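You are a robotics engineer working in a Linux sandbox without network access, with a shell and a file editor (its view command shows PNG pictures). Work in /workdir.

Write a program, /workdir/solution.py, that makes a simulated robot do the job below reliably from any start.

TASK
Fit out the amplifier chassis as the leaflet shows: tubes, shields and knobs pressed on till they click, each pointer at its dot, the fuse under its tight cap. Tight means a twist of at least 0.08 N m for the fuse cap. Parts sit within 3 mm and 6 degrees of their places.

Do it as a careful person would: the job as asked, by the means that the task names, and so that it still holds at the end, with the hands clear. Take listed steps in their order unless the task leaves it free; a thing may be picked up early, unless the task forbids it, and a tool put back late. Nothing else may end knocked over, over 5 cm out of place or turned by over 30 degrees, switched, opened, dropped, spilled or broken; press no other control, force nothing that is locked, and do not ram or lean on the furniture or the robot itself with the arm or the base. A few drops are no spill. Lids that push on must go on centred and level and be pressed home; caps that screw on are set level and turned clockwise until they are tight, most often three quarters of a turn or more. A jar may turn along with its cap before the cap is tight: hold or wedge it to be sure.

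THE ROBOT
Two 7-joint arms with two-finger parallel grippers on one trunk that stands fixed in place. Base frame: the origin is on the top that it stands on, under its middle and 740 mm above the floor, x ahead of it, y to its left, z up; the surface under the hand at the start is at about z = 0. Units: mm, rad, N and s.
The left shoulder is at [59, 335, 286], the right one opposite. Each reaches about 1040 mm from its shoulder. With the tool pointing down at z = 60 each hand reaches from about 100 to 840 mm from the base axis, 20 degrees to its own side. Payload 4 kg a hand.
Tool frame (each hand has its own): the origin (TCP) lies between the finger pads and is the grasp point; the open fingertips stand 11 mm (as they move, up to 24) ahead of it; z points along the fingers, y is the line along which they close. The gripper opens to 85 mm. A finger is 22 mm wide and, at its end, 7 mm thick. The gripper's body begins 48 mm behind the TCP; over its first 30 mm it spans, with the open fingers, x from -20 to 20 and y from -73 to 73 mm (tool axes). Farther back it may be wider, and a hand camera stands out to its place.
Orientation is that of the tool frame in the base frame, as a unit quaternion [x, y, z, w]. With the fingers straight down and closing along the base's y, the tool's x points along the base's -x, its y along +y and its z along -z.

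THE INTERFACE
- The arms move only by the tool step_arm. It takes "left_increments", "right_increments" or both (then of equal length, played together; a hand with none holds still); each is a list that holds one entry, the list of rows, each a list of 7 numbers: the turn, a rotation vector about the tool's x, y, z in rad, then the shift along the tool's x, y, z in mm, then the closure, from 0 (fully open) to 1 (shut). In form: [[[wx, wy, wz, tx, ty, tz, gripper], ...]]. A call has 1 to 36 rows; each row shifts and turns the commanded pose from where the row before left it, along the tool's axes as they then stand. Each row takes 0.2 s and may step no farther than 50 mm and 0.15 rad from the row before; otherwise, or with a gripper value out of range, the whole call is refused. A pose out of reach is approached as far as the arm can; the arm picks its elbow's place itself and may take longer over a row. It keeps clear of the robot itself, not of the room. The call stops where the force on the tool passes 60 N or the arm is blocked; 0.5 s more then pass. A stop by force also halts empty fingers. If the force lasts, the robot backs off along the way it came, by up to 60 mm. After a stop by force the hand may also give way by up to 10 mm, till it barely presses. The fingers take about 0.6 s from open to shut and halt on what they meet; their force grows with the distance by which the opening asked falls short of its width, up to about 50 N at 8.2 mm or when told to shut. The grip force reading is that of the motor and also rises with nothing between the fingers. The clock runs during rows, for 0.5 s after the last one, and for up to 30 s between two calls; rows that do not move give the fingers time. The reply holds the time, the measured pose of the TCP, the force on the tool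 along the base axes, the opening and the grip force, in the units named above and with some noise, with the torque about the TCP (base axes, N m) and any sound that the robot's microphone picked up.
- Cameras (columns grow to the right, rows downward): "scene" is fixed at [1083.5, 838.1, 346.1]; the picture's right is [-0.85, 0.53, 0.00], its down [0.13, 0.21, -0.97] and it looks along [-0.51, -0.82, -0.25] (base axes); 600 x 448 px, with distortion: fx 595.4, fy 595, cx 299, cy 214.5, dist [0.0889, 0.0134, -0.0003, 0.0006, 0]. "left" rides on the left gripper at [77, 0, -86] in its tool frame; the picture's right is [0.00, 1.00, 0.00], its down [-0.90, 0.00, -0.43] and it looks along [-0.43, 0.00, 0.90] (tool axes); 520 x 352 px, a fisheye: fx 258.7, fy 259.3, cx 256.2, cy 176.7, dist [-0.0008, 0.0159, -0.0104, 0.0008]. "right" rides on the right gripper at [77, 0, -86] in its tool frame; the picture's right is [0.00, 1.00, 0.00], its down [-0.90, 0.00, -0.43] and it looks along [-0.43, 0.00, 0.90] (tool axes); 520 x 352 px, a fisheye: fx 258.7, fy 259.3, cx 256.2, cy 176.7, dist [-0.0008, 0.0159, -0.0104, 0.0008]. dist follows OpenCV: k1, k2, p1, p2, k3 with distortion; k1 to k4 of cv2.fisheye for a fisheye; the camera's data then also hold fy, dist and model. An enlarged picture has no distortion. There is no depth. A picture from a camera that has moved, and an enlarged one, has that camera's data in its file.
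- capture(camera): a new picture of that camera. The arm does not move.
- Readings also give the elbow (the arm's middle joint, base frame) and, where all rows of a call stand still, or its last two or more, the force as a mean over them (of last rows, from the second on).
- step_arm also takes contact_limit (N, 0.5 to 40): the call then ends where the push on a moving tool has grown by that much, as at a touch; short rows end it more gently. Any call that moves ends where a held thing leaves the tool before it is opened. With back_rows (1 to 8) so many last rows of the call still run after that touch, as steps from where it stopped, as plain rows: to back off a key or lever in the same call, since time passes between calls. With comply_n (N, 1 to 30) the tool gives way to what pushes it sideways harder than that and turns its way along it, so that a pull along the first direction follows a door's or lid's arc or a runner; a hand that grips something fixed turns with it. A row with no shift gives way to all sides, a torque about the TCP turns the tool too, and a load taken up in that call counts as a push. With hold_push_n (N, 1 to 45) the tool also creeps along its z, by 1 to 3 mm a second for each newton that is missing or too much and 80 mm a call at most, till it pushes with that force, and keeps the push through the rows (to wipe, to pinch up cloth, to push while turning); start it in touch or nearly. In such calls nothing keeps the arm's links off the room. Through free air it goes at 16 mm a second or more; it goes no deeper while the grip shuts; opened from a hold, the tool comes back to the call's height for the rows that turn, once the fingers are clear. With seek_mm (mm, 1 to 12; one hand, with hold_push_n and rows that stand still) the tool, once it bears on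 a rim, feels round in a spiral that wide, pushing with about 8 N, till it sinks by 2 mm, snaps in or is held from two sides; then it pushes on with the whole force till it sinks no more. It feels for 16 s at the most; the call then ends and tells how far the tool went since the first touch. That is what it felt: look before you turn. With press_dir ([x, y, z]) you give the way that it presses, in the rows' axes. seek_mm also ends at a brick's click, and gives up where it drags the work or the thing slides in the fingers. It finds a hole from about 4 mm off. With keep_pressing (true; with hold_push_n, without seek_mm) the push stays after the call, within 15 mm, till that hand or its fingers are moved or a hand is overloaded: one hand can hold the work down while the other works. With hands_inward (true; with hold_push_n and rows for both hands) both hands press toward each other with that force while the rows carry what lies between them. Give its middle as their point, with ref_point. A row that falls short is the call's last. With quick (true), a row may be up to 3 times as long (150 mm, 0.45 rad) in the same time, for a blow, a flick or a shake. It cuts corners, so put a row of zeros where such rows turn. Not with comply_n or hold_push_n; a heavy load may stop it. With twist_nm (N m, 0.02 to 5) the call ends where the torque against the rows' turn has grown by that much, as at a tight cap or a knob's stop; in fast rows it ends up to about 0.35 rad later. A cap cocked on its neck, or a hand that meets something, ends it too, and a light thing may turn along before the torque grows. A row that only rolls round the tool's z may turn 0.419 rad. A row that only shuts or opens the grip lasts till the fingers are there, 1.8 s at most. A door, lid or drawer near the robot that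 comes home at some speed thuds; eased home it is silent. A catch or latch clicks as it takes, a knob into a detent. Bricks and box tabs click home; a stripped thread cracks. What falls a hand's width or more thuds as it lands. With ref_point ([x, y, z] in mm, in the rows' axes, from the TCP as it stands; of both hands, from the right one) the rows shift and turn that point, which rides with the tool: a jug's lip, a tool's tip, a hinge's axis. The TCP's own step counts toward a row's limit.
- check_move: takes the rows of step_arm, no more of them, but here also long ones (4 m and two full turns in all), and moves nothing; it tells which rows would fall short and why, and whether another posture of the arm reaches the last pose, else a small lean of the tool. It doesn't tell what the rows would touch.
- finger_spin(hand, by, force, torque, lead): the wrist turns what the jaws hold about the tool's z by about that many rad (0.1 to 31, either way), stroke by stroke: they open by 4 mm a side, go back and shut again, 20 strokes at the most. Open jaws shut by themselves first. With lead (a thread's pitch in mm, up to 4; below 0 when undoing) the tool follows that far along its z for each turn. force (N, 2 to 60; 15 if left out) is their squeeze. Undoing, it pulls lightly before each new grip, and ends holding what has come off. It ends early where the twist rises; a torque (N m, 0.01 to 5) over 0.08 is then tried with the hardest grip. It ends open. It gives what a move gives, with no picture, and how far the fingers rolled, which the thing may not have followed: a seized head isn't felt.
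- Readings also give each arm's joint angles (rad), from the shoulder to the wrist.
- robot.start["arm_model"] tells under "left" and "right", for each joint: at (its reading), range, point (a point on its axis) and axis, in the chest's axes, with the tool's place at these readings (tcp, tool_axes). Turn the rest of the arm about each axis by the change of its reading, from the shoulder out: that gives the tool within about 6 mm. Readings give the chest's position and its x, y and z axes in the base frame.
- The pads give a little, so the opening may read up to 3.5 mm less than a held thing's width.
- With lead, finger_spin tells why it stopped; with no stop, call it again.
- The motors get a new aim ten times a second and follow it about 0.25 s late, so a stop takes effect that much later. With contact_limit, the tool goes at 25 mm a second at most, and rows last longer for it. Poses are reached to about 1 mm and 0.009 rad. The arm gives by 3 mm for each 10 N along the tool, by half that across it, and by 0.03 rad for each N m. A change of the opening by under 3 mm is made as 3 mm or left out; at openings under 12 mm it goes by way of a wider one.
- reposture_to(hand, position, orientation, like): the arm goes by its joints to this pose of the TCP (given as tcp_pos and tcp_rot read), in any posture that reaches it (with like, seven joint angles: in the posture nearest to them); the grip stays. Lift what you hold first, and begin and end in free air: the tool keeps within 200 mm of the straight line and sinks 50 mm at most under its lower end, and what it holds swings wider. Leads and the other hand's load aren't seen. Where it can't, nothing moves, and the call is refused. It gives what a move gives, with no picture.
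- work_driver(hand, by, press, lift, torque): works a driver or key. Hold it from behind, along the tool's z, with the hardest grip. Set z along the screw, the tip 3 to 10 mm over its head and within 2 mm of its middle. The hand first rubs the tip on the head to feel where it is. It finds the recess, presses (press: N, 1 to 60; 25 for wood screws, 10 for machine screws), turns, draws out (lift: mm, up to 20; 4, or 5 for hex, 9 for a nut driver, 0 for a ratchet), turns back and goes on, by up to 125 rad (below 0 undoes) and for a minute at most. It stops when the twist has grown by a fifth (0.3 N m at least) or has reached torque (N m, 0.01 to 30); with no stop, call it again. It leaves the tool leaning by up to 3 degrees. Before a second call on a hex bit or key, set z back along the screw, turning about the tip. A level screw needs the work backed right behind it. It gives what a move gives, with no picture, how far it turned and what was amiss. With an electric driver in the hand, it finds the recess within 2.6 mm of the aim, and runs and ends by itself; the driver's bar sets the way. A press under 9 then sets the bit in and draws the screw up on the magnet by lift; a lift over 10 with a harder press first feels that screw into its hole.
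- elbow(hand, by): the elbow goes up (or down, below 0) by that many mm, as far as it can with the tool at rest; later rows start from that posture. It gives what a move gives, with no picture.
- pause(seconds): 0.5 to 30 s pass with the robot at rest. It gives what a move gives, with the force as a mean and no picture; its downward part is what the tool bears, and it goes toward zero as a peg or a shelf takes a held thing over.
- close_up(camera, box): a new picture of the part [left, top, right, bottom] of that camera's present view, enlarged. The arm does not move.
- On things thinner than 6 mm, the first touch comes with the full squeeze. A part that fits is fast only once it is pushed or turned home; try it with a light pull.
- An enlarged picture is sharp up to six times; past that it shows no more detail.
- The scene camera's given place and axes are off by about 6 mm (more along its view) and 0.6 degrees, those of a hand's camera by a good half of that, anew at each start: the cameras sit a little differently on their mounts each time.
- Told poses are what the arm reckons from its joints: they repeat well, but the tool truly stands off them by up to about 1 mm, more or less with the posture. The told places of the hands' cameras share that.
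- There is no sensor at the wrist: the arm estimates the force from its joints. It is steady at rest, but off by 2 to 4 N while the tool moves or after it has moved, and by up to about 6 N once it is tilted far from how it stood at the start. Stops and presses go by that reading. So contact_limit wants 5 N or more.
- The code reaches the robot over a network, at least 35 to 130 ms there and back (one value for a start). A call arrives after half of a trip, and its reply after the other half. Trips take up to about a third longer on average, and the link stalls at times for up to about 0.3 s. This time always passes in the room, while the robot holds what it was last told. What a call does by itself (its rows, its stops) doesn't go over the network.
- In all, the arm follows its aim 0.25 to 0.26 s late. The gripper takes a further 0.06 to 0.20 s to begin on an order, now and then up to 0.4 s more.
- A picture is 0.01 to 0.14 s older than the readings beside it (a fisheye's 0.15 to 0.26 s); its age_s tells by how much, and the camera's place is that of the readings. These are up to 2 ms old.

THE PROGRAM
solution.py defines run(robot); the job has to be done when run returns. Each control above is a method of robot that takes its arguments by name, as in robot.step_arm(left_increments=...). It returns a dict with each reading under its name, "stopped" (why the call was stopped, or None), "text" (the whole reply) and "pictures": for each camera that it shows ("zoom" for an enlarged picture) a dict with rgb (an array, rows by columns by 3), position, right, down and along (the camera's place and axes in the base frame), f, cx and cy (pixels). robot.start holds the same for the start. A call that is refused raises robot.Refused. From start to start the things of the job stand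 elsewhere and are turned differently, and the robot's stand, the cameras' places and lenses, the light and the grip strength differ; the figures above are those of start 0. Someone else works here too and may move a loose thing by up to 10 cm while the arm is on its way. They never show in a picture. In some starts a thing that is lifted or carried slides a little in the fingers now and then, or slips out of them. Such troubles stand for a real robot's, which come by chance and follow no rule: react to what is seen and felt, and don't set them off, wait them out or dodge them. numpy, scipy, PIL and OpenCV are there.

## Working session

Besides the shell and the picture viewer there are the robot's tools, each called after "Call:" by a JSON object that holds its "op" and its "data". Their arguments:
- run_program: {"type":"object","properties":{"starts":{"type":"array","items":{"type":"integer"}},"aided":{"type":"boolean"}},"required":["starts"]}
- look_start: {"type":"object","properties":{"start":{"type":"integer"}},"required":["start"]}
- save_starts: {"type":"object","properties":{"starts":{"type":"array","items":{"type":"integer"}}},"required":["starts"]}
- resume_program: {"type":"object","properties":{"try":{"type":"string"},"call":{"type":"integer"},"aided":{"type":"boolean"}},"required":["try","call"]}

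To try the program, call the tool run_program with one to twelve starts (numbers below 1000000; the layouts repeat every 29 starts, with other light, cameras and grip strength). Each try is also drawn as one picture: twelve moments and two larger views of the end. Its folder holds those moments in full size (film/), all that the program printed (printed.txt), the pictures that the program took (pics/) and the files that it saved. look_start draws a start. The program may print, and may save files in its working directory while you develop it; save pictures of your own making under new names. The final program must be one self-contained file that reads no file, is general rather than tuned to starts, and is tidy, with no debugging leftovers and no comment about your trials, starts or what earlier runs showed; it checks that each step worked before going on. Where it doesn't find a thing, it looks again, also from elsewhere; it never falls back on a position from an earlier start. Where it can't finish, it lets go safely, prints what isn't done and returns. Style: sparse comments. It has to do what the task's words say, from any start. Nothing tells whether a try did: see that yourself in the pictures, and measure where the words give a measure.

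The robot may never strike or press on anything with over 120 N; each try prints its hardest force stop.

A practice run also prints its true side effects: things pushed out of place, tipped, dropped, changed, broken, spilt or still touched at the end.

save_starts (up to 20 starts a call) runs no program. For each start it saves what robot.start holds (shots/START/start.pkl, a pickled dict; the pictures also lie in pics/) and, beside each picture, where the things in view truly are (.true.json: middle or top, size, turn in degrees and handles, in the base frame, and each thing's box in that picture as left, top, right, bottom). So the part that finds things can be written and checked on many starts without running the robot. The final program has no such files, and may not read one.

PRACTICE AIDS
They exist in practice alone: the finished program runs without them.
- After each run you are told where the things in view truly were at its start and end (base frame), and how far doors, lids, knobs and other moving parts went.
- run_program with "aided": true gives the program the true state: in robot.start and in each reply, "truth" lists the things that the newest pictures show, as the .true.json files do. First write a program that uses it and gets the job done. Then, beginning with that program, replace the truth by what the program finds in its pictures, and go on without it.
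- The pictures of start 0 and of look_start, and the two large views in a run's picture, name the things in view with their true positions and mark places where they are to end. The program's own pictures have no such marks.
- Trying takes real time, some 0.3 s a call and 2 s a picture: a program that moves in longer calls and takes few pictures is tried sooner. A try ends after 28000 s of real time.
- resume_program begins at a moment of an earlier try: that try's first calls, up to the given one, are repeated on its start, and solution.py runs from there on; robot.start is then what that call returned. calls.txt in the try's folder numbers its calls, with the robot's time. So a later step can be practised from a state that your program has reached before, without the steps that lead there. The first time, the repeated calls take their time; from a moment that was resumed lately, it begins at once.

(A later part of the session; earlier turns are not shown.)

```bash
cd /workdir; cat src/50_bench.py
```

```text
# ---------------------------------------------------------------- the bench and what stands on it

RACK_TOP = 20.
RACK_LARGE = [(-45, y) for y in (-58, 0, 58)]
RACK_SMALL = [(20, y) for y in (-58, 0, 58)]
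RACK_FUSE = [(62, 29)]
CLUTTER_HEIGHT = 85.
RACK_EDGES = edge_model(
    [(RACK_LARGE, 10.5, RACK_TOP, BRIGHTER), (RACK_SMALL, 7.2, RACK_TOP, BRIGHTER)],
    [(vec(80 * side, 0, RACK_TOP), (side, 0, 0), 80, (-1, -0.6, -0.2)) for side in (-1, 1)]
    + [(vec(0, 85 * side, RACK_TOP), (0, side, 0), 75, (-1, -0.6, -0.2)) for side in (-1, 1)])


def bench_colour(view, chassis):
    """The commonest colour round the chassis, in opponent colours."""
    points = chassis.apply(grid(np.arange(-130, 131, 6), np.arange(-450, 451, 6), [0]))
    colours = opponents(view.pick(view.image, points[view.shows(points, chassis_solids(chassis)[:5])]))
    alike = (np.abs(colours[::7, None] - colours) < [0.6, 0.025, 0.06]).all(-1)
    return np.median(colours[alike[alike.sum(1).argmax()]], 0)


def leaflet_solids(frame):
    """A leaflet's stand: the foot plate, the board that leans back along x, and its two struts."""
    board = frame @ Pose(vec(-94, 0, 0), turn('y', 30.))
    solids = [Box(frame, (-97, 97), (-210, 210), (0, 3)), Box(board, (-3, 3), (-210, 210), (0, 307))]
    strut = frame @ Pose(vec(92, 0, 0), turn('y', -15.))
    return solids + [Box(strut, (-70, 0), (y - 3, y + 3), (0, 225)) for y in (-140, 140)]


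def rack_solid(frame):
    return Box(frame, (-80, 80), (-85, 85), (0, RACK_TOP))


def leaflet_outline(margin):
    """Points along the rims of board and plate, that far outside them."""
    slope = vec(0.5, 0, 0.866)
    points = [vec(-94, y, 0) + (307 + margin) * slope for y in np.linspace(-200, 200, 16)]
    points += [vec(x + np.sign(x) * margin, y, 0) for x in (-97, 97) for y in np.linspace(-200, 200, 12)]
    for y in (-210 - margin, 210 + margin):
        points += [vec(-94, y, 0) + s * slope for s in np.linspace(20, 297, 10)]
        points += [vec(x, y, 0) for x in np.linspace(-80, 87, 6)]
    return np.array(points)


def fit_leaflet(views, frame):
    """Shifts a leaflet till there is paper just inside its outline and none outside; returns the contrast too."""
    for step, margin in ((20, 16), (12, 12), (8, 8), (4, 6), (2, 4), (1, 4), (0, 9)):
        frames = [frame @ placed(*move * [step, step, step / 4]) for move in grid(*[(0, -1, 1)] * 3)]
        inner, outer = (np.array([f.apply(outline) for f in frames]) for outline in map(leaflet_outline, (-margin, margin)))
        score, count = 0, 30
        for view in views:
            seen = view.shows(inner[0]) & view.shows(outer[0])
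            inside, outside = (view.pick(view.likeness['paper'], points) for points in (inner, outer))
            score, count = score + ((2 * inside - 1 - outside) * seen).sum(1), count + seen.sum()
        frame = frames[score.argmax()]
    return score.max() / count, frame


def draw_footprint(x, y):
    beyond = np.maximum(np.abs(x) - 97, np.abs(y) - 210)
    return np.where(beyond < 0, 1, -1) / (beyond < 24).sum(), beyond < 24


def draw_rack(x, y):
    beyond = np.maximum(np.abs(x) - 80, np.abs(y) - 85)
    return np.where(beyond < 0, 1, -2) / (beyond < 16).sum(), beyond < 16


def spot_rack(view, solids):
    """The rack's frame as this view shows it, and the share of its edges that agree."""
    sheet = Sheet((300, 960), view.eye.p[1] + vec(-330, 330), 3)
    points = sheet.points(RACK_TOP)
    wood = 0.9 * view.pick(view.likeness['wood'], points) * view.shows(points, solids)
    rough = best_match(wood, draw_rack, 140, sheet, range(0, 90, 4), cv2.TM_CCORR)[1]
    return max((fit_edges(view, rough @ placed(0, 0, yaw), RACK_EDGES, solids, (7, 4, 2.5, 1.2, 0.8))
                for yaw in range(0, 360, 90)), key=lambda fit: fit[1])


def convex(mask):
    hull = cv2.convexHull(np.argwhere(mask)[:, ::-1].astype(np.int32))
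    return cv2.fillConvexPoly(np.zeros(mask.shape, np.uint8), hull, 1) > 0


class Clutter(Box):
    """Whatever else stands on the bench, as columns over its footprint."""

    def __init__(self, sheet, mask):
        super().__init__(placed(0, 0), (-2000, 2000), (-2000, 2000), (0, CLUTTER_HEIGHT))
        self.sheet = sheet
        self.away = ndimage.distance_transform_edt(~mask) * sheet.pitch if mask.any() else np.full(mask.shape, 99.)

    def outside(self, local):
        return np.array([self.away[self.sheet.cell(local.T)] - 0.5, local[2] - self.half[2]])


class Bench:
    """What is known of the bench and of the things on it."""

    def __init__(self, chassis):
        self.chassis, self.rack, self.leaflets, self.clutter = chassis, None, [], []
        self.loose, self.fitted, self.fallen = [], [], set()
        self.sheet = Sheet((200, 1000), chassis.p[1] + vec(-760, 640), 4)
        self.top = self.stand = self.bare = self.foreign = None

    @property
    def fixtures(self):
        solids = chassis_solids(self.chassis)
        for frame in self.leaflets:
            plate, *boards = leaflet_solids(frame)
            solids += [plate] + [board.grown(4) for board in boards]
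        return solids + ([rack_solid(self.rack)] if self.rack else [])

    @property
    def screens(self):
        """What hides parts from view."""
        return [solid for solid in self.fixtures if solid.half.max() > 20 and solid.half[2] > 2] \
            + [Box(frame, (-60, 80), (-150, 150), (0, 12)) for frame in self.leaflets]

    def solids(self, without=None):
        parts = [part for part in self.loose + self.fitted if part is not without]
        return self.fixtures + self.clutter + [solid for part in parts for solid in part.solids]

    def covered(self, solids, margin):
        points = self.sheet.points(2)
        return np.any([solid.distance(points) < margin for solid in solids], 0)

    def shares(self, views, name, solids=()):
        """How like the colour each view shows each cell of the bench, and whether it shows the cell."""
        points = self.sheet.points(0)
        seen = np.array([view.shows(points, solids) & (unit(view.eye.p - points)[..., 2] > 0.55) for view in views])
        return seen * [view.pick(view.likeness[name], points) for view in views], seen

    def find_leaflets(self, views):
        bare = ndimage.binary_opening(self.shares(views, 'bench')[0].max(0) > 0.5)
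        self.top = convex(ndimage.binary_opening(bare, iterations=5))
        paper, seen = self.shares(views, 'paper')
        evidence = np.where(bare, -1, paper.sum(0) / np.maximum(seen.sum(0), 1))
        evidence[self.covered(chassis_solids(self.chassis)[:1], 5) | ~self.top] = -0.5
        self.leaflets = []
        for _ in range(3):
            rough = best_match(evidence, draw_footprint, 270, self.sheet, range(0, 180, 6), cv2.TM_CCORR)[1]
            score, frame = max((fit_leaflet(views, rough @ placed(x, 0, yaw)) for yaw in (0, 180) for x in (-40, 0, 40)),
                               key=lambda fit: fit[0])
            if score > 0.27:
                self.leaflets.append(frame)
            evidence[self.covered(leaflet_solids(frame if score > 0.27 else rough)[:1], 10)] = -1
        if self.foreign is None:
            self.foreign = self.sheet.xy[..., 0] < min([frame.p[0] for frame in self.leaflets], default=350)

    def find_rack(self, views):
        self.rack = None
        frame, share = max((spot_rack(view, self.screens) for view in views), key=lambda fit: fit[1])
        if share < 0.42:
            raise Trouble('the rack is not to be seen')
        self.rack = placed(*frame.p[:2], frame.yaw)
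        wood, seen = self.shares(views, 'wood', self.screens)
        wood = (wood.sum(0) > 0.3 * seen.sum(0)) & ndimage.binary_erosion(self.top, iterations=5) & ~self.covered(self.fixtures, 8)
        patches, count = ndimage.label(ndimage.binary_closing(ndimage.binary_opening(wood), iterations=4))
        self.stand = np.zeros(wood.shape, bool)
        for patch in range(1, count + 1):
            if (patches == patch).sum() > 200:
                self.stand |= convex(patches == patch)

    def refit_rack(self, views):
        fits = [fit_edges(view, self.rack, RACK_EDGES, self.screens[:3]) for view in views]
        frames = [frame for frame, share in fits if share > 0.4]
        if frames:
            rack = placed(*np.mean([frame.p[:2] for frame in frames], 0), frames[0].yaw)
            for part in filter(self.in_rack, self.loose):
                part.pose = rack @ self.rack.inverse() @ part.pose
            self.rack = rack

    def with_chassis(self, frame):
        """The fitted parts as they would stand with the chassis at this frame."""
        return [replace(part, pose=frame @ self.chassis.inverse() @ part.pose) for part in self.fitted]

    def move_chassis(self, frame):
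        self.fitted, self.chassis = self.with_chassis(frame), frame

    def of_kind(self, kind):
        return [part for part in self.loose if part.kind is kind]

    def over_rack(self, point):
        return bool(rack_solid(self.rack).distance(vec(*point[:2], RACK_TOP / 2)) < 0)

    def in_rack(self, part):
        return self.over_rack(part.middle) and part.floor < RACK_TOP - 3 and not part.lying

    def find_clutter(self, views):
        bench, seen = self.shares(views, 'bench', self.screens)
        first, self.bare, self.clutter = self.bare is None, bench.sum(0) > 0.25 * seen.sum(0), []
        other = self.top & (seen.sum(0) > 1) & ~self.bare & ~self.covered(self.solids(), 6)
        self.clutter = [Clutter(self.sheet, ndimage.binary_opening(other, iterations=3) | self.stand)]
        if first:
            self.foreign &= ~ndimage.binary_erosion(self.bare, iterations=8)

    def free_places(self, part, tilt):
        """Poses on the bare bench, away from its rim, at which the part would touch nothing."""
        inside = ndimage.binary_erosion(self.top, iterations=10) & (self.sheet.xy[..., 0] > 380) & ~self.foreign
        inside &= ndimage.binary_erosion(ndimage.binary_closing(self.bare, iterations=6), iterations=4)
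        spots, yaws = self.sheet.xy[::6, ::6][inside[::6, ::6]], np.arange(0, 360, 20)
        places = resting(part.kind, np.c_[np.repeat(spots, len(yaws), 0), np.tile(yaws, len(spots))], tilt)
        axes = places.apply(np.linspace(0, part.kind.length, 4)[:, None] * UP)
        room = np.min([solid.distance(axes).min(1) for solid in self.solids(part)], 0) - part.kind.radius
        return places[(room > 12) & inside[self.sheet.cell(axes)].all(1)]

    def levels(self):
        """Where parts may be: the height of each level, its cells, and the kinds to look for there."""
        under_boards = [Box(frame, (-94, 45), (-210, 210), (0, 12)) for frame in self.leaflets]
        top = ndimage.binary_erosion(self.top, iterations=2) & ~ndimage.binary_dilation(self.stand) \
            & ~self.covered(self.screens + under_boards, 4)
        yield 0., top, (RECTIFIER, POWER, PREAMP, SHIELD, CAP, *KNOBS)
        if self.fallen:
            yield RACK_TOP, self.covered([rack_solid(self.rack)], 0), self.fallen
            yield DECK, self.covered(chassis_solids(self.chassis)[:1], 0), self.fallen

    def candidates(self, views, sheet, floor, cells, kinds):
        """Whatever parts the views might show on a level, within the sheet."""
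        points, screens = sheet.points(floor + 11), self.screens + [solid for part in self.fitted for solid in part.solids]
        seen = np.array([view.shows(points, screens) for view in views])
        fused = {name: np.where(seen, [view.pick(view.likeness[name], points) for view in views], 1).min(0) * seen.any(0)
                 for name in ('metal', 'black', 'brown', 'blue', 'red', 'cream')}
        pale = self.covered([leaflet_solids(frame)[0] for frame in self.leaflets] + screens[:1], 4)[self.sheet.cell(points)]
        fused['metal'] = np.where(pale, 2 * fused['black'] - 1, fused['metal']).clip(0) + fused['brown']
        found = []
        for kind in kinds:
            likely = cv2.GaussianBlur(fused[kind.skin[-1][2]], (0, 0), 1) > 0.3
            seeds = sheet.xy[likely & cells[self.sheet.cell(points)]]
            tilts = (0, 90) if kind.length > 30 else (0, 90, 180) if kind in self.fallen else (0,)
            for tilt in tilts * bool(len(seeds)):
                for spot in spot_parts(views, kind, tilt, seeds, floor):
                    showing = [view for view in views if view.shows(vec(*spot[:2], floor + 15)[None], screens)[0]]
                    found += [fit_part(showing, kind, spot + [0, 0, flip], tilt, screens, floor=floor)
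                              for flip in (0, 180)[:(1 + (tilt == 90)) * bool(showing)]]
        solids = chassis_solids(self.chassis) + [rack_solid(self.rack)] + screens[len(self.screens):]
        return [part for part in found if part.score > 0.33 and cells[self.sheet.cell(part.middle)]
                and min(solid.distance(part.balls[0]).min() for solid in solids) > 0.35 * part.kind.radius]

    def racked(self, views):
        """The parts that the views might show in the holes of the rack."""
        found = []
        for kind, holes, floor in ((None, RACK_LARGE, 10), (PREAMP, RACK_SMALL, 13), (FUSE, RACK_FUSE, 6)):
            for hole in holes:
                pose = self.rack @ placed(*hole, 0, floor)
                part = Part(kind or octal_kind(views, pose, self.screens), pose)
                (score,), (area,) = agreement(views, part.kind, pose[None], 2.5, self.screens)
                found.append(replace(part, score=score + 0.1, area=area))
        return found

    def take_stock(self, views, sheet, within=lambda part: True):
        """Puts the parts that best explain the views in place of those believed to be there."""
        kept, found = [part for part in self.loose if not within(part)], []
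        for part in [part for level in self.levels() for part in self.candidates(views, sheet, *level)] + self.racked(views):
            if part.kind.length < 30 and not part.lying:
                contrast, angle = pointer(views, part)
                if (contrast > 0.15) != (part.kind in KNOBS and not part.tilt):
                    continue
                part.pose = Pose(part.pose.p, turn('z', angle) @ turn('y', part.tilt))
            if part.score > (0.33 if not self.foreign[self.sheet.cell(part.middle)] else 0.5 if part.kind in (SHIELD, *KNOBS) else 1):
                found.append(part)
        chosen = []
        for part in sorted(found, key=lambda part: -part.evidence):
            if not any(part.overlaps(other) or other.overlaps(part) for other in chosen):
                chosen.append(part)
        chosen = [part for part in chosen if within(part)]
        self.loose = chosen + [part for part in kept if not any(part.overlaps(other) for other in chosen)]
```

```bash
cd /workdir; cat src/60_plan.py src/70_survey.py
```

```text
# ---------------------------------------------------------------- planning grasps

LIFT = 50.


@dataclass
class Holds:
    """Ways to hold a part: tool poses in its frame, their costs, and the openings before and after shutting."""
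    tool: Pose
    cost: np.ndarray
    opening: float
    width: float

    def __getitem__(self, index):
        return replace(self, tool=self.tool[index], cost=self.cost[index])

    def ranked(self, extra):
        """The holds that are possible at these extra costs, cheapest first."""
        cost = self.cost + extra
        return replace(self, cost=cost)[np.argsort(cost)[:np.isfinite(cost).sum()]]

    def distinct(self):
        """The first of each set of holds that differ only by a turn about the part's axis."""
        keys = np.c_[self.tool.R[:, 2], self.tool.p[:, 2], norm(self.tool.p[:, :2])].round(1) + 0.
        return self[np.sort(np.unique(keys, axis=0, return_index=True)[1])]


@dataclass
class Plan:
    """Which arm takes a part with which hold, and where to: its seat, or a handier place on the bench."""
    arm: Arm
    part: Part
    hold: Holds
    goal: Pose
    cost: float
    seats: bool


@cache
def side_holds(kind, lying, firm):
    """Holds across the part's axis; firm ones bear the push into a socket."""
    low, high, width = kind.waist
    tip, stations = fingertip(width), np.arange(-12, kind.length + 24, 2 if kind.length < 40 else 4 if firm else 6)
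    if lying:
        side, roll, tilt, station, shy = (
            grid((0, 1), [0], range(30, 76, 5), stations, (0, 3, 6)) if firm else
            grid((0, 1), (0, -12, 12, -20, 20, -27, 27), range(45, 136, 15), stations, (0, 2, 4, 6, 8, 10))).T
        corner = tip * np.sin(np.radians(tilt)) + 11 * np.abs(np.cos(np.radians(tilt)))
        tool = Pose(station[:, None] * UP - (corner - kind.radius + 3.5 + shy)[:, None] * toward(roll),
                    lean(roll + 180 * side, tilt * (1 - 2 * side)))
        cost = np.abs(roll) / 6 + np.abs(tilt - (42 if firm else 90)) / 12
    else:
        azimuths = np.arange(22.5, 360, 45) if kind in KNOBS else np.arange(0, 360, 15)
        azimuth, tilt, station = grid(azimuths, range(-50, 51, 10), stations).T
        tool, cost = Pose(station[:, None] * UP, lean(azimuth, tilt)), np.abs(tilt) / 12
    heights = np.arange(0.5, kind.length)
    x, _, z = np.moveaxis(tool.inverse().apply(heights[:, None] * UP), -1, 0)
    on_pad = (np.abs(x) < 10) & (z < tip - 1) & (z > tip - 36)
    contact = (on_pad & (heights > (low if firm else min(low, 10) * (kind not in KNOBS))) & (heights < high)).sum(1)
    good = (contact >= 7) & ~((np.abs(x) < 21) & (z < -19)).any(1) & ~(firm & on_pad & (heights < low)).any(1)
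    middle = (on_pad * heights).sum(1) / np.maximum(on_pad.sum(1), 1)
    bite = tip - np.where(on_pad, z, tip).min(1)
    cost = cost + 60 / np.maximum(contact, 1) + 15 / np.maximum(bite, 1) + np.abs(middle - kind.length / 2) / (20 if firm else 8)
    return Holds(tool, cost, 2 * kind.radius + 8, width)[good]


@cache
def end_holds(kind):
    """Holds of a lying part by its two ends."""
    side, roll, pitch, skew, aside, shy = grid((-1, 1), range(-36, 37, 9), (0, -6, 6), (0, -7, 7), range(-6, 7, 2), (0, 3)).T
    R = lean(roll, 90 + pitch) @ turn('z', 90 * side + skew)
    depth = fingertip(kind.length) - kind.radius + 3.5 + shy
    tool = Pose(kind.length / 2 * UP - depth[:, None] * R[..., 2] + aside[:, None] * R[..., 0], R)
    cost = 14 + np.abs(roll) / 15 + (np.abs(pitch) + np.abs(skew)) / 4 + np.abs(aside) / 3 + shy / 2
    return Holds(tool, cost, min(kind.length + 12, OPEN), kind.length)


def rise_over(kind):
    """How far over its seat a part is clear of what it goes onto."""
    return 68. if kind is SHIELD else 36.


def strain(arm, tools, holds, solids, rise=LIFT):
    """Cost of coming straight down to each tool pose and gripping there; infinite where that cannot be done."""
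    shape, tools = tools.p.shape[:-1], Pose(tools.p.reshape(-1, 3), tools.R.reshape(-1, 3, 3))
    slack = np.minimum(arm.outline(tools)[2], arm.outline(tools + rise * UP)[2])
    outward = (tools.R[..., 0] * toward(arm.azimuth(tools.p))).sum(-1) + tools.R[:, 2, 0]
    room, live = np.full(len(slack), 12.), np.flatnonzero(slack > 2)
    for gap, height in ((holds.opening, 0), (holds.width, 0), *((holds.opening, rise / n) for n in (1, 2, 5))):
        for some in np.array_split(live, len(live) // 500 + 1):
            room[some] = np.minimum(room[some], arm.room(tools[some] + height * UP, gap, solids))
        live = live[room[live] > 0.5]
    cost = np.full(len(slack), np.inf)
    cost[live] = 16 / room[live] + 60 / np.minimum(slack[live] + 8, 80) + 0.4 * (1 - outward[live].clip(None, 1)) ** 2
    for tool in arm.shunned:
        cost += 25 * ((norm(tools.p - tool.p) < 80) & ((tools.R * tool.R).sum((1, 2)) > 2.85))
    return cost.reshape(shape)


def solvable(arm, tool, rise=LIFT):
    low = arm.solve(tool)
    high = None if low is None else arm.solve(tool + rise * UP)
    return high is not None and np.abs(low - high).max() < 0.7


def pairings(arm, part, holds, goals, extra, solids, seats):
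    """Plans for the holds and goals for which the arm has postures, cheapest first."""
    rise = rise_over(part.kind) if seats else LIFT
    costs = holds.cost[:, None] + extra + strain(arm, goals @ holds.tool[:, None], holds, solids, rise)
    can_pick, misses = cache(lambda i: solvable(arm, part.pose @ holds.tool[i])), 0
    for i, j in zip(*np.unravel_index(np.argsort(costs, None)[:np.isfinite(costs).sum()], costs.shape)):
        if can_pick(i):
            if solvable(arm, goals[j] @ holds.tool[i], rise):
                yield Plan(arm, part, holds[i], goals[j], costs[i, j], seats)
            elif (misses := misses + 1) > 40:
                return


def seatings(kind, lying, seat):
    """The poses in which a part may be seated; for a lying knob they only stand for getting it upright."""
    yaws = np.arange(0, 1 if kind in KNOBS and not lying else 360, 10.)
    return seat @ Pose(np.zeros((len(yaws), 3)), turn('z', yaws))


def cheapest(plans):
    return min((plan for plan in plans if plan), key=lambda plan: plan.cost, default=None)


def plan_seating(arm, part, seat, solids):
    holds = side_holds(part.kind, part.lying, True)
    holds = holds.ranked(strain(arm, part.pose @ holds.tool, holds, solids))
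    holds = holds if part.kind in KNOBS else holds.distinct()
    return next(pairings(arm, part, holds[:200], seatings(part.kind, part.lying, seat), 0, solids, True), None)


def prospects(arm, kind, lying, places, seat, solids):
    """What it would cost the arm to seat a part from each of these places."""
    holds = side_holds(kind, lying, True)
    holds = holds if lying or kind in KNOBS else holds.distinct()
    holds = holds.ranked(strain(arm, seatings(kind, lying, seat) @ holds.tool[:, None], holds, solids, rise_over(kind)).min(1))
    holds = holds[np.sort(np.unique(holds.tool.R[:, 2].round(1) + 0., axis=0, return_index=True)[1])[:5]]
    return (holds.cost[:, None] + strain(arm, places @ holds.tool[:, None], holds, solids)).min(0, initial=np.inf)


def plan_shift(arms, part, seat, bench):
    """Lays a part at a free place from which it can be seated; a short one that has fallen over gets a quarter turn."""
    kind, solids = part.kind, bench.solids(part)
    tilt = part.tilt if kind.length > 30 else max(part.tilt - 90, 0)
    places = bench.free_places(part, tilt)
    places = places[::len(places.p) // 1500 + 1]
    later = np.min([prospects(arm, kind, tilt == 90, places, seat, solids) for arm in arms], 0)
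    later += norm(places.p - part.pose.p) / 400
    order = np.argsort(later)[:min(np.isfinite(later).sum(), 120)]
    families = [side_holds(kind, part.tilt > 0, False)] + [end_holds(kind)] * (part.lying and 40 < kind.length < 78)
    spins, plans = [placed(0, 0, yaw) for yaw in range(0, 360 if part.tilt == 180 else 1, 45)], []
    for arm, holds, spin in itertools.product(arms, families, spins):
        centres, radii = hand_balls(holds.width)
        holds = holds[clearance((resting(kind, np.zeros((1, 3)), tilt) @ holds.tool).apply(centres), radii, []) > 0.5]
        holds = replace(holds, tool=spin @ holds.tool)
        holds = holds.ranked(strain(arm, part.pose @ holds.tool, holds, solids))
        holds = holds[np.sort(np.unique(holds.tool.R.round(1) + 0., axis=0, return_index=True)[1])[:12]]
        options = pairings(arm, part, holds, places[order] @ spin.inverse(), later[order], solids, False)
        plans.append(next((plan for plan in itertools.islice(options, 8)
                           if any(plan_seating(other, Part(kind, plan.goal @ spin), seat, solids) for other in arms)), None))
    return cheapest(plans)


def plan_push(arms, part, bench):
    """The arm, and the poses between which its shut fingers push a hemmed-in part to where it can be gripped."""
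    kind, others, grips, options = part.kind, bench.solids(part), side_holds(part.kind, True, False), []
    quarter, tilt, height, shy = grid(range(0, 360, 90), range(-15, 46, 15), np.arange(8, 2 * kind.radius - 5, 4), (12, 18, 26)).T
    for angle, length in itertools.product(range(0, 360, 90), (20, 40, 60)):
        way, R = toward(part.spot[2] + angle), lean(part.spot[2] + quarter, tilt)
        moved = part.pose + length * way
        path = np.linspace(part.balls[0], part.balls[0] + length * way, 5)
        walls, loose = (min(solid.distance(path[1:]).min() for solid in solids) - kind.radius
                        for solids in (bench.fixtures + bench.clutter, others))
        if walls < -4 or not bench.top[bench.sheet.cell(path + 30 * way)].all():
            continue
        later = min((grips.cost + strain(arm, moved @ grips.tool, grips, others)).min() for arm in arms)
        back = shy + (kind.radius if angle % 180 else kind.length / 2)
        tips = part.middle + (height - kind.radius)[:, None] * UP - back[:, None] * way
        starts, shut = Pose(tips - fingertip(0) * R[..., 2], R), Holds(None, None, 0., 0.)
        ends = starts + (length + shy - 9)[:, None] * way
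        for arm in arms:
            costs = min(later, 60) - min(loose, 0) + np.abs(tilt) / 12 + height / 4 \
                + strain(arm, starts, shut, others + part.solids) + strain(arm, ends, shut, bench.fixtures + bench.clutter)
            options += [(costs[i], arm, starts[i], ends[i]) for i in np.argsort(costs)[:5] if np.isfinite(costs[i])]
    return next((option[1:] for option in sorted(options, key=lambda option: option[0])
                 if solvable(option[1], option[2]) and solvable(option[1], option[3])), None)


def plan_strokes(arms, cap, solids):
    """The arm, the hold at which a clockwise stroke begins, and the stroke's angle."""
    options, yaws = [], np.arange(0, -360, -15.)
    for arm in arms:
        holds = side_holds(CAP, False, True).distinct()
        tools = (cap.pose - 3 * UP) @ Pose(np.zeros((len(yaws), 3)), turn('z', yaws)) @ holds.tool[:, None]
        costs = np.tile(holds.cost[:, None] + strain(arm, tools, holds, solids), 2)
        for span in (2, 3, 4, 6):
            worst = np.lib.stride_tricks.sliding_window_view(costs, span + 1, 1).max(-1)[:, :len(yaws)] + 30 / span
            options += [(worst[i, j], span, arm, holds[i], yaws[j]) for i, j in np.argwhere(np.isfinite(worst))]
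    for _, span, arm, hold, yaw in sorted(options, key=lambda option: option[0])[:150]:
        hold = replace(hold, tool=placed(0, 0, yaw) @ hold.tool)
        ends = [arm.solve(cap.pose @ placed(0, 0, -angle) @ hold.tool) for angle in (0, 15 * span)]
        if all(end is not None for end in ends) and np.abs(ends[0] - ends[1]).max() < 2.2 and solvable(arm, cap.pose @ hold.tool):
            return arm, hold, 15 * span
    raise Trouble('no way to turn the fuse cap')


def centred(pose, kind, hold):
    """A part's pose in tool axes once the pads have squared it up between them."""
    planned, middle = hold.tool.inverse(), pose.at(0, 0, kind.length / 2) * [1, 0, 1]
    R = turn('y', np.degrees(Rotation.from_matrix(pose.R @ planned.R.T).as_rotvec()[1])) @ planned.R
    return Pose(middle - kind.length / 2 * R[:, 2], R)


# ---------------------------------------------------------------- looking round

SIGHT = unit(vec(0, -0.2, 1))


def unknown(height):
    return [Box(placed(0, 0), (250, 1200), (-1500, 1500), (0, height))]


UNKNOWN = unknown(285)


class Scout:
    """Moves the hands' cameras about and keeps the picture of the bench up to date."""

    def __init__(self, rig):
        self.rig, self.arms, self.busy = rig, rig.arms, set(rig.arms)
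        self.bench, self.sweeps = None, 0

    def solids(self):
        return self.bench.solids() if self.bench and self.bench.clutter else UNKNOWN

    def park(self, arm):
        side = np.sign(arm.shoulder[1])
        arm.travel(Pose(vec(330, 520 * side, 420), lean(30 * side, 10)), self.solids())
        self.busy.discard(arm)

    def use(self, arm):
        for other in self.busy - {arm}:
            self.park(other)
        self.busy.add(arm)

    def vantage(self, arm, target, distance, earlier=(), roll=0., solids=None):
        """Takes the camera to a steep, free view of the target that differs from the earlier ones."""
        solids = solids or self.solids()
        azimuth, tilt, away = grid(range(-60, 61, 15), range(-20, 61, 8), distance * vec(1, 1.2, 1.45, 1.8)).T
        R = lean(arm.azimuth(target) + azimuth, tilt) @ turn('z', roll)
        sight = R @ arm.camera.R @ SIGHT
        eyes = target - away[:, None] * sight
        tools = Pose(eyes - R @ arm.camera.p, R)
        cost = 3 * away / distance + 8 * (1 + sight[:, 2]) + np.abs(azimuth) / 100
        for view in earlier:
            cost += 4 * np.exp(-(norm(sight - unit(target - view.eye.p)) / 0.3) ** 2)
        live = np.flatnonzero((arm.outline(tools)[2] > 10) & (arm.room(tools, round(arm.gap), solids) > 15))
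        if solids is not UNKNOWN:
            area, screens = target + grid((-30, 0, 30), (-30, 0, 30), [0]), self.bench.screens
            cost[live] += [6 - 6 * in_sight(eye, area, screens).mean() for eye in eyes[live]]
        for index in live[np.argsort(cost[live])][:40]:
            q = arm.solve(tools[index])
            if q is not None and abs(q[4]) < 1.2 and (route := arm.route(tools[index], solids)):
                self.use(arm)
                return arm.travel(tools[index], solids, route=route)
        raise Trouble('no place to look from')

    def nearest_arm(self, point):
        return min(self.arms, key=lambda arm: norm(point - arm.shoulder))

    def tall_things(self, chassis):
        """What stands on the chassis and hides its print."""
        fitted = self.bench.with_chassis(chassis) if self.bench else []
        return chassis_solids(chassis)[1:5] + [solid for part in fitted for solid in part.solids]

    def find_chassis(self):
        left = self.rig.arms[0]
        for y in (260, 0, 520, -250):
            self.vantage(left, vec(700, y, 0), 470)
            wide = left.look()
            rough = spot_chassis(wide)[1]
            self.vantage(left, rough.p, 450)
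            close = left.look(rough.p, 260)
            rough = spot_chassis(close)[1]
            frame, share = fit_edges(close, rough, CHASSIS_EDGES, self.tall_things(rough), (9, 6, 4, 2.5, 1.2))
            if share > 0.5:
                return placed(*frame.p[:2], frame.yaw)
        raise Trouble('the chassis is not to be seen')

    def sweep(self):
        """Wide and enlarged views of the bench on both sides of the chassis, each time from other places."""
        wide, close, shift = [], [], 60 * toward(130. * self.sweeps) * bool(self.sweeps)
        self.sweeps += 1
        spots = [(0, 0, 0), (80, 320, 0), (-60, 280, 0), (-190, 370, 0), (-200, 120, 1), (-200, -200, 1),
                 (40, -230, 0), (-110, -260, 0), (20, -440, 0), (-120, -420, 0), (-200, -480, 1)]
        for x, y, overview in spots:
            target = vec(690 + x, self.bench.chassis.p[1] + y, 0) + shift
            arm = self.nearest_arm(target + [0, 60, 0])
            self.vantage(arm, target, 600 if overview else 450, solids=UNKNOWN)
            wide.append(arm.look())
            if arm.bench_colour is None:
                arm.bench_colour = bench_colour(wide[-1], self.bench.chassis)
            if y and not overview:
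                close.append(arm.look(target, 270))
        return wide, close

    def calibrate(self, arm):
        views, chassis = [], self.bench.chassis
        solids = [solid.grown(10) for solid in self.bench.fixtures] + unknown(150 if self.bench.fitted else 100)
        target = chassis.at(15, 0, DECK)
        target[1] += np.clip(arm.shoulder[1] - target[1], -50, 50)
        for distance, roll in ((380, 0), (230, 70), (230, 0), (230, -70), (330, -50), (200, 20)):
            self.vantage(arm, target, distance, roll=roll, solids=solids)
            views.append(arm.look(target, 170))
        return calibrate(arm, views, chassis, self.tall_things(chassis))

    def start(self):
        """Surveys the bench; True once that is done."""
        for arm in self.arms:
            arm.move(arm.aim + max(0, 390 - arm.aim.p[2]) * UP, 40)
        self.bench = bench = Bench(self.find_chassis())
        self.arms = [arm for arm in self.rig.arms if norm(bench.chassis.p - arm.shoulder) < 900] or self.rig.arms
        wide, close = self.sweep()
        bench.find_leaflets(wide)
        self.measure_chassis()
        self.study(wide, close)
        return True

    def measure_chassis(self):
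        frames = [self.calibrate(arm) for arm in self.arms[::-1]]
        self.bench.move_chassis(placed(*np.mean([frame.p[:2] for frame in frames], 0), frames[0].yaw))

    def study(self, wide, close):
        bench = self.bench
        bench.find_leaflets(wide)
        bench.find_rack(close)
        bench.take_stock(close, Sheet((320, 920), bench.chassis.p[1] + vec(-600, 560), 4))
        bench.find_clutter(wide + close)

    def search(self):
        self.study(*self.sweep())

    def examine(self, centre, radius, distance, count):
        """Takes stock round a point from several sides; returns the views."""
        arm, views, bench = self.nearest_arm(centre), [], self.bench
        for _ in range(count):
            self.vantage(arm, centre, distance, views)
            views.append(arm.look(centre, radius + 65))
        if bench.over_rack(centre):
            bench.refit_rack(views)
        sheet = Sheet(*(centre[:2, None] + (radius + 32) * vec(-1, 1)), 4)
        bench.take_stock(views, sheet, lambda part: norm((part.middle - centre)[:2]) < radius)
        return views

    def look_round(self, point):
        self.examine(vec(*point[:2], 15), 135, 330, 3)

    def inspect(self, part):
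        """Looks closely at where the part is believed to be; returns the part of that kind found there, or None."""
        bench, views = self.bench, self.examine(part.middle, 40, 230, 2)
        near = [other for other in bench.of_kind(part.kind) if norm(other.middle - part.middle) < 42]
        found = min(near, key=lambda other: norm(other.middle - part.middle), default=None)
        if found and not bench.in_rack(found):
            found.certainty = part.certainty * round(found.pose.z @ part.pose.z) * found.lying
            refine(views, found, bench.screens)
        return found
```

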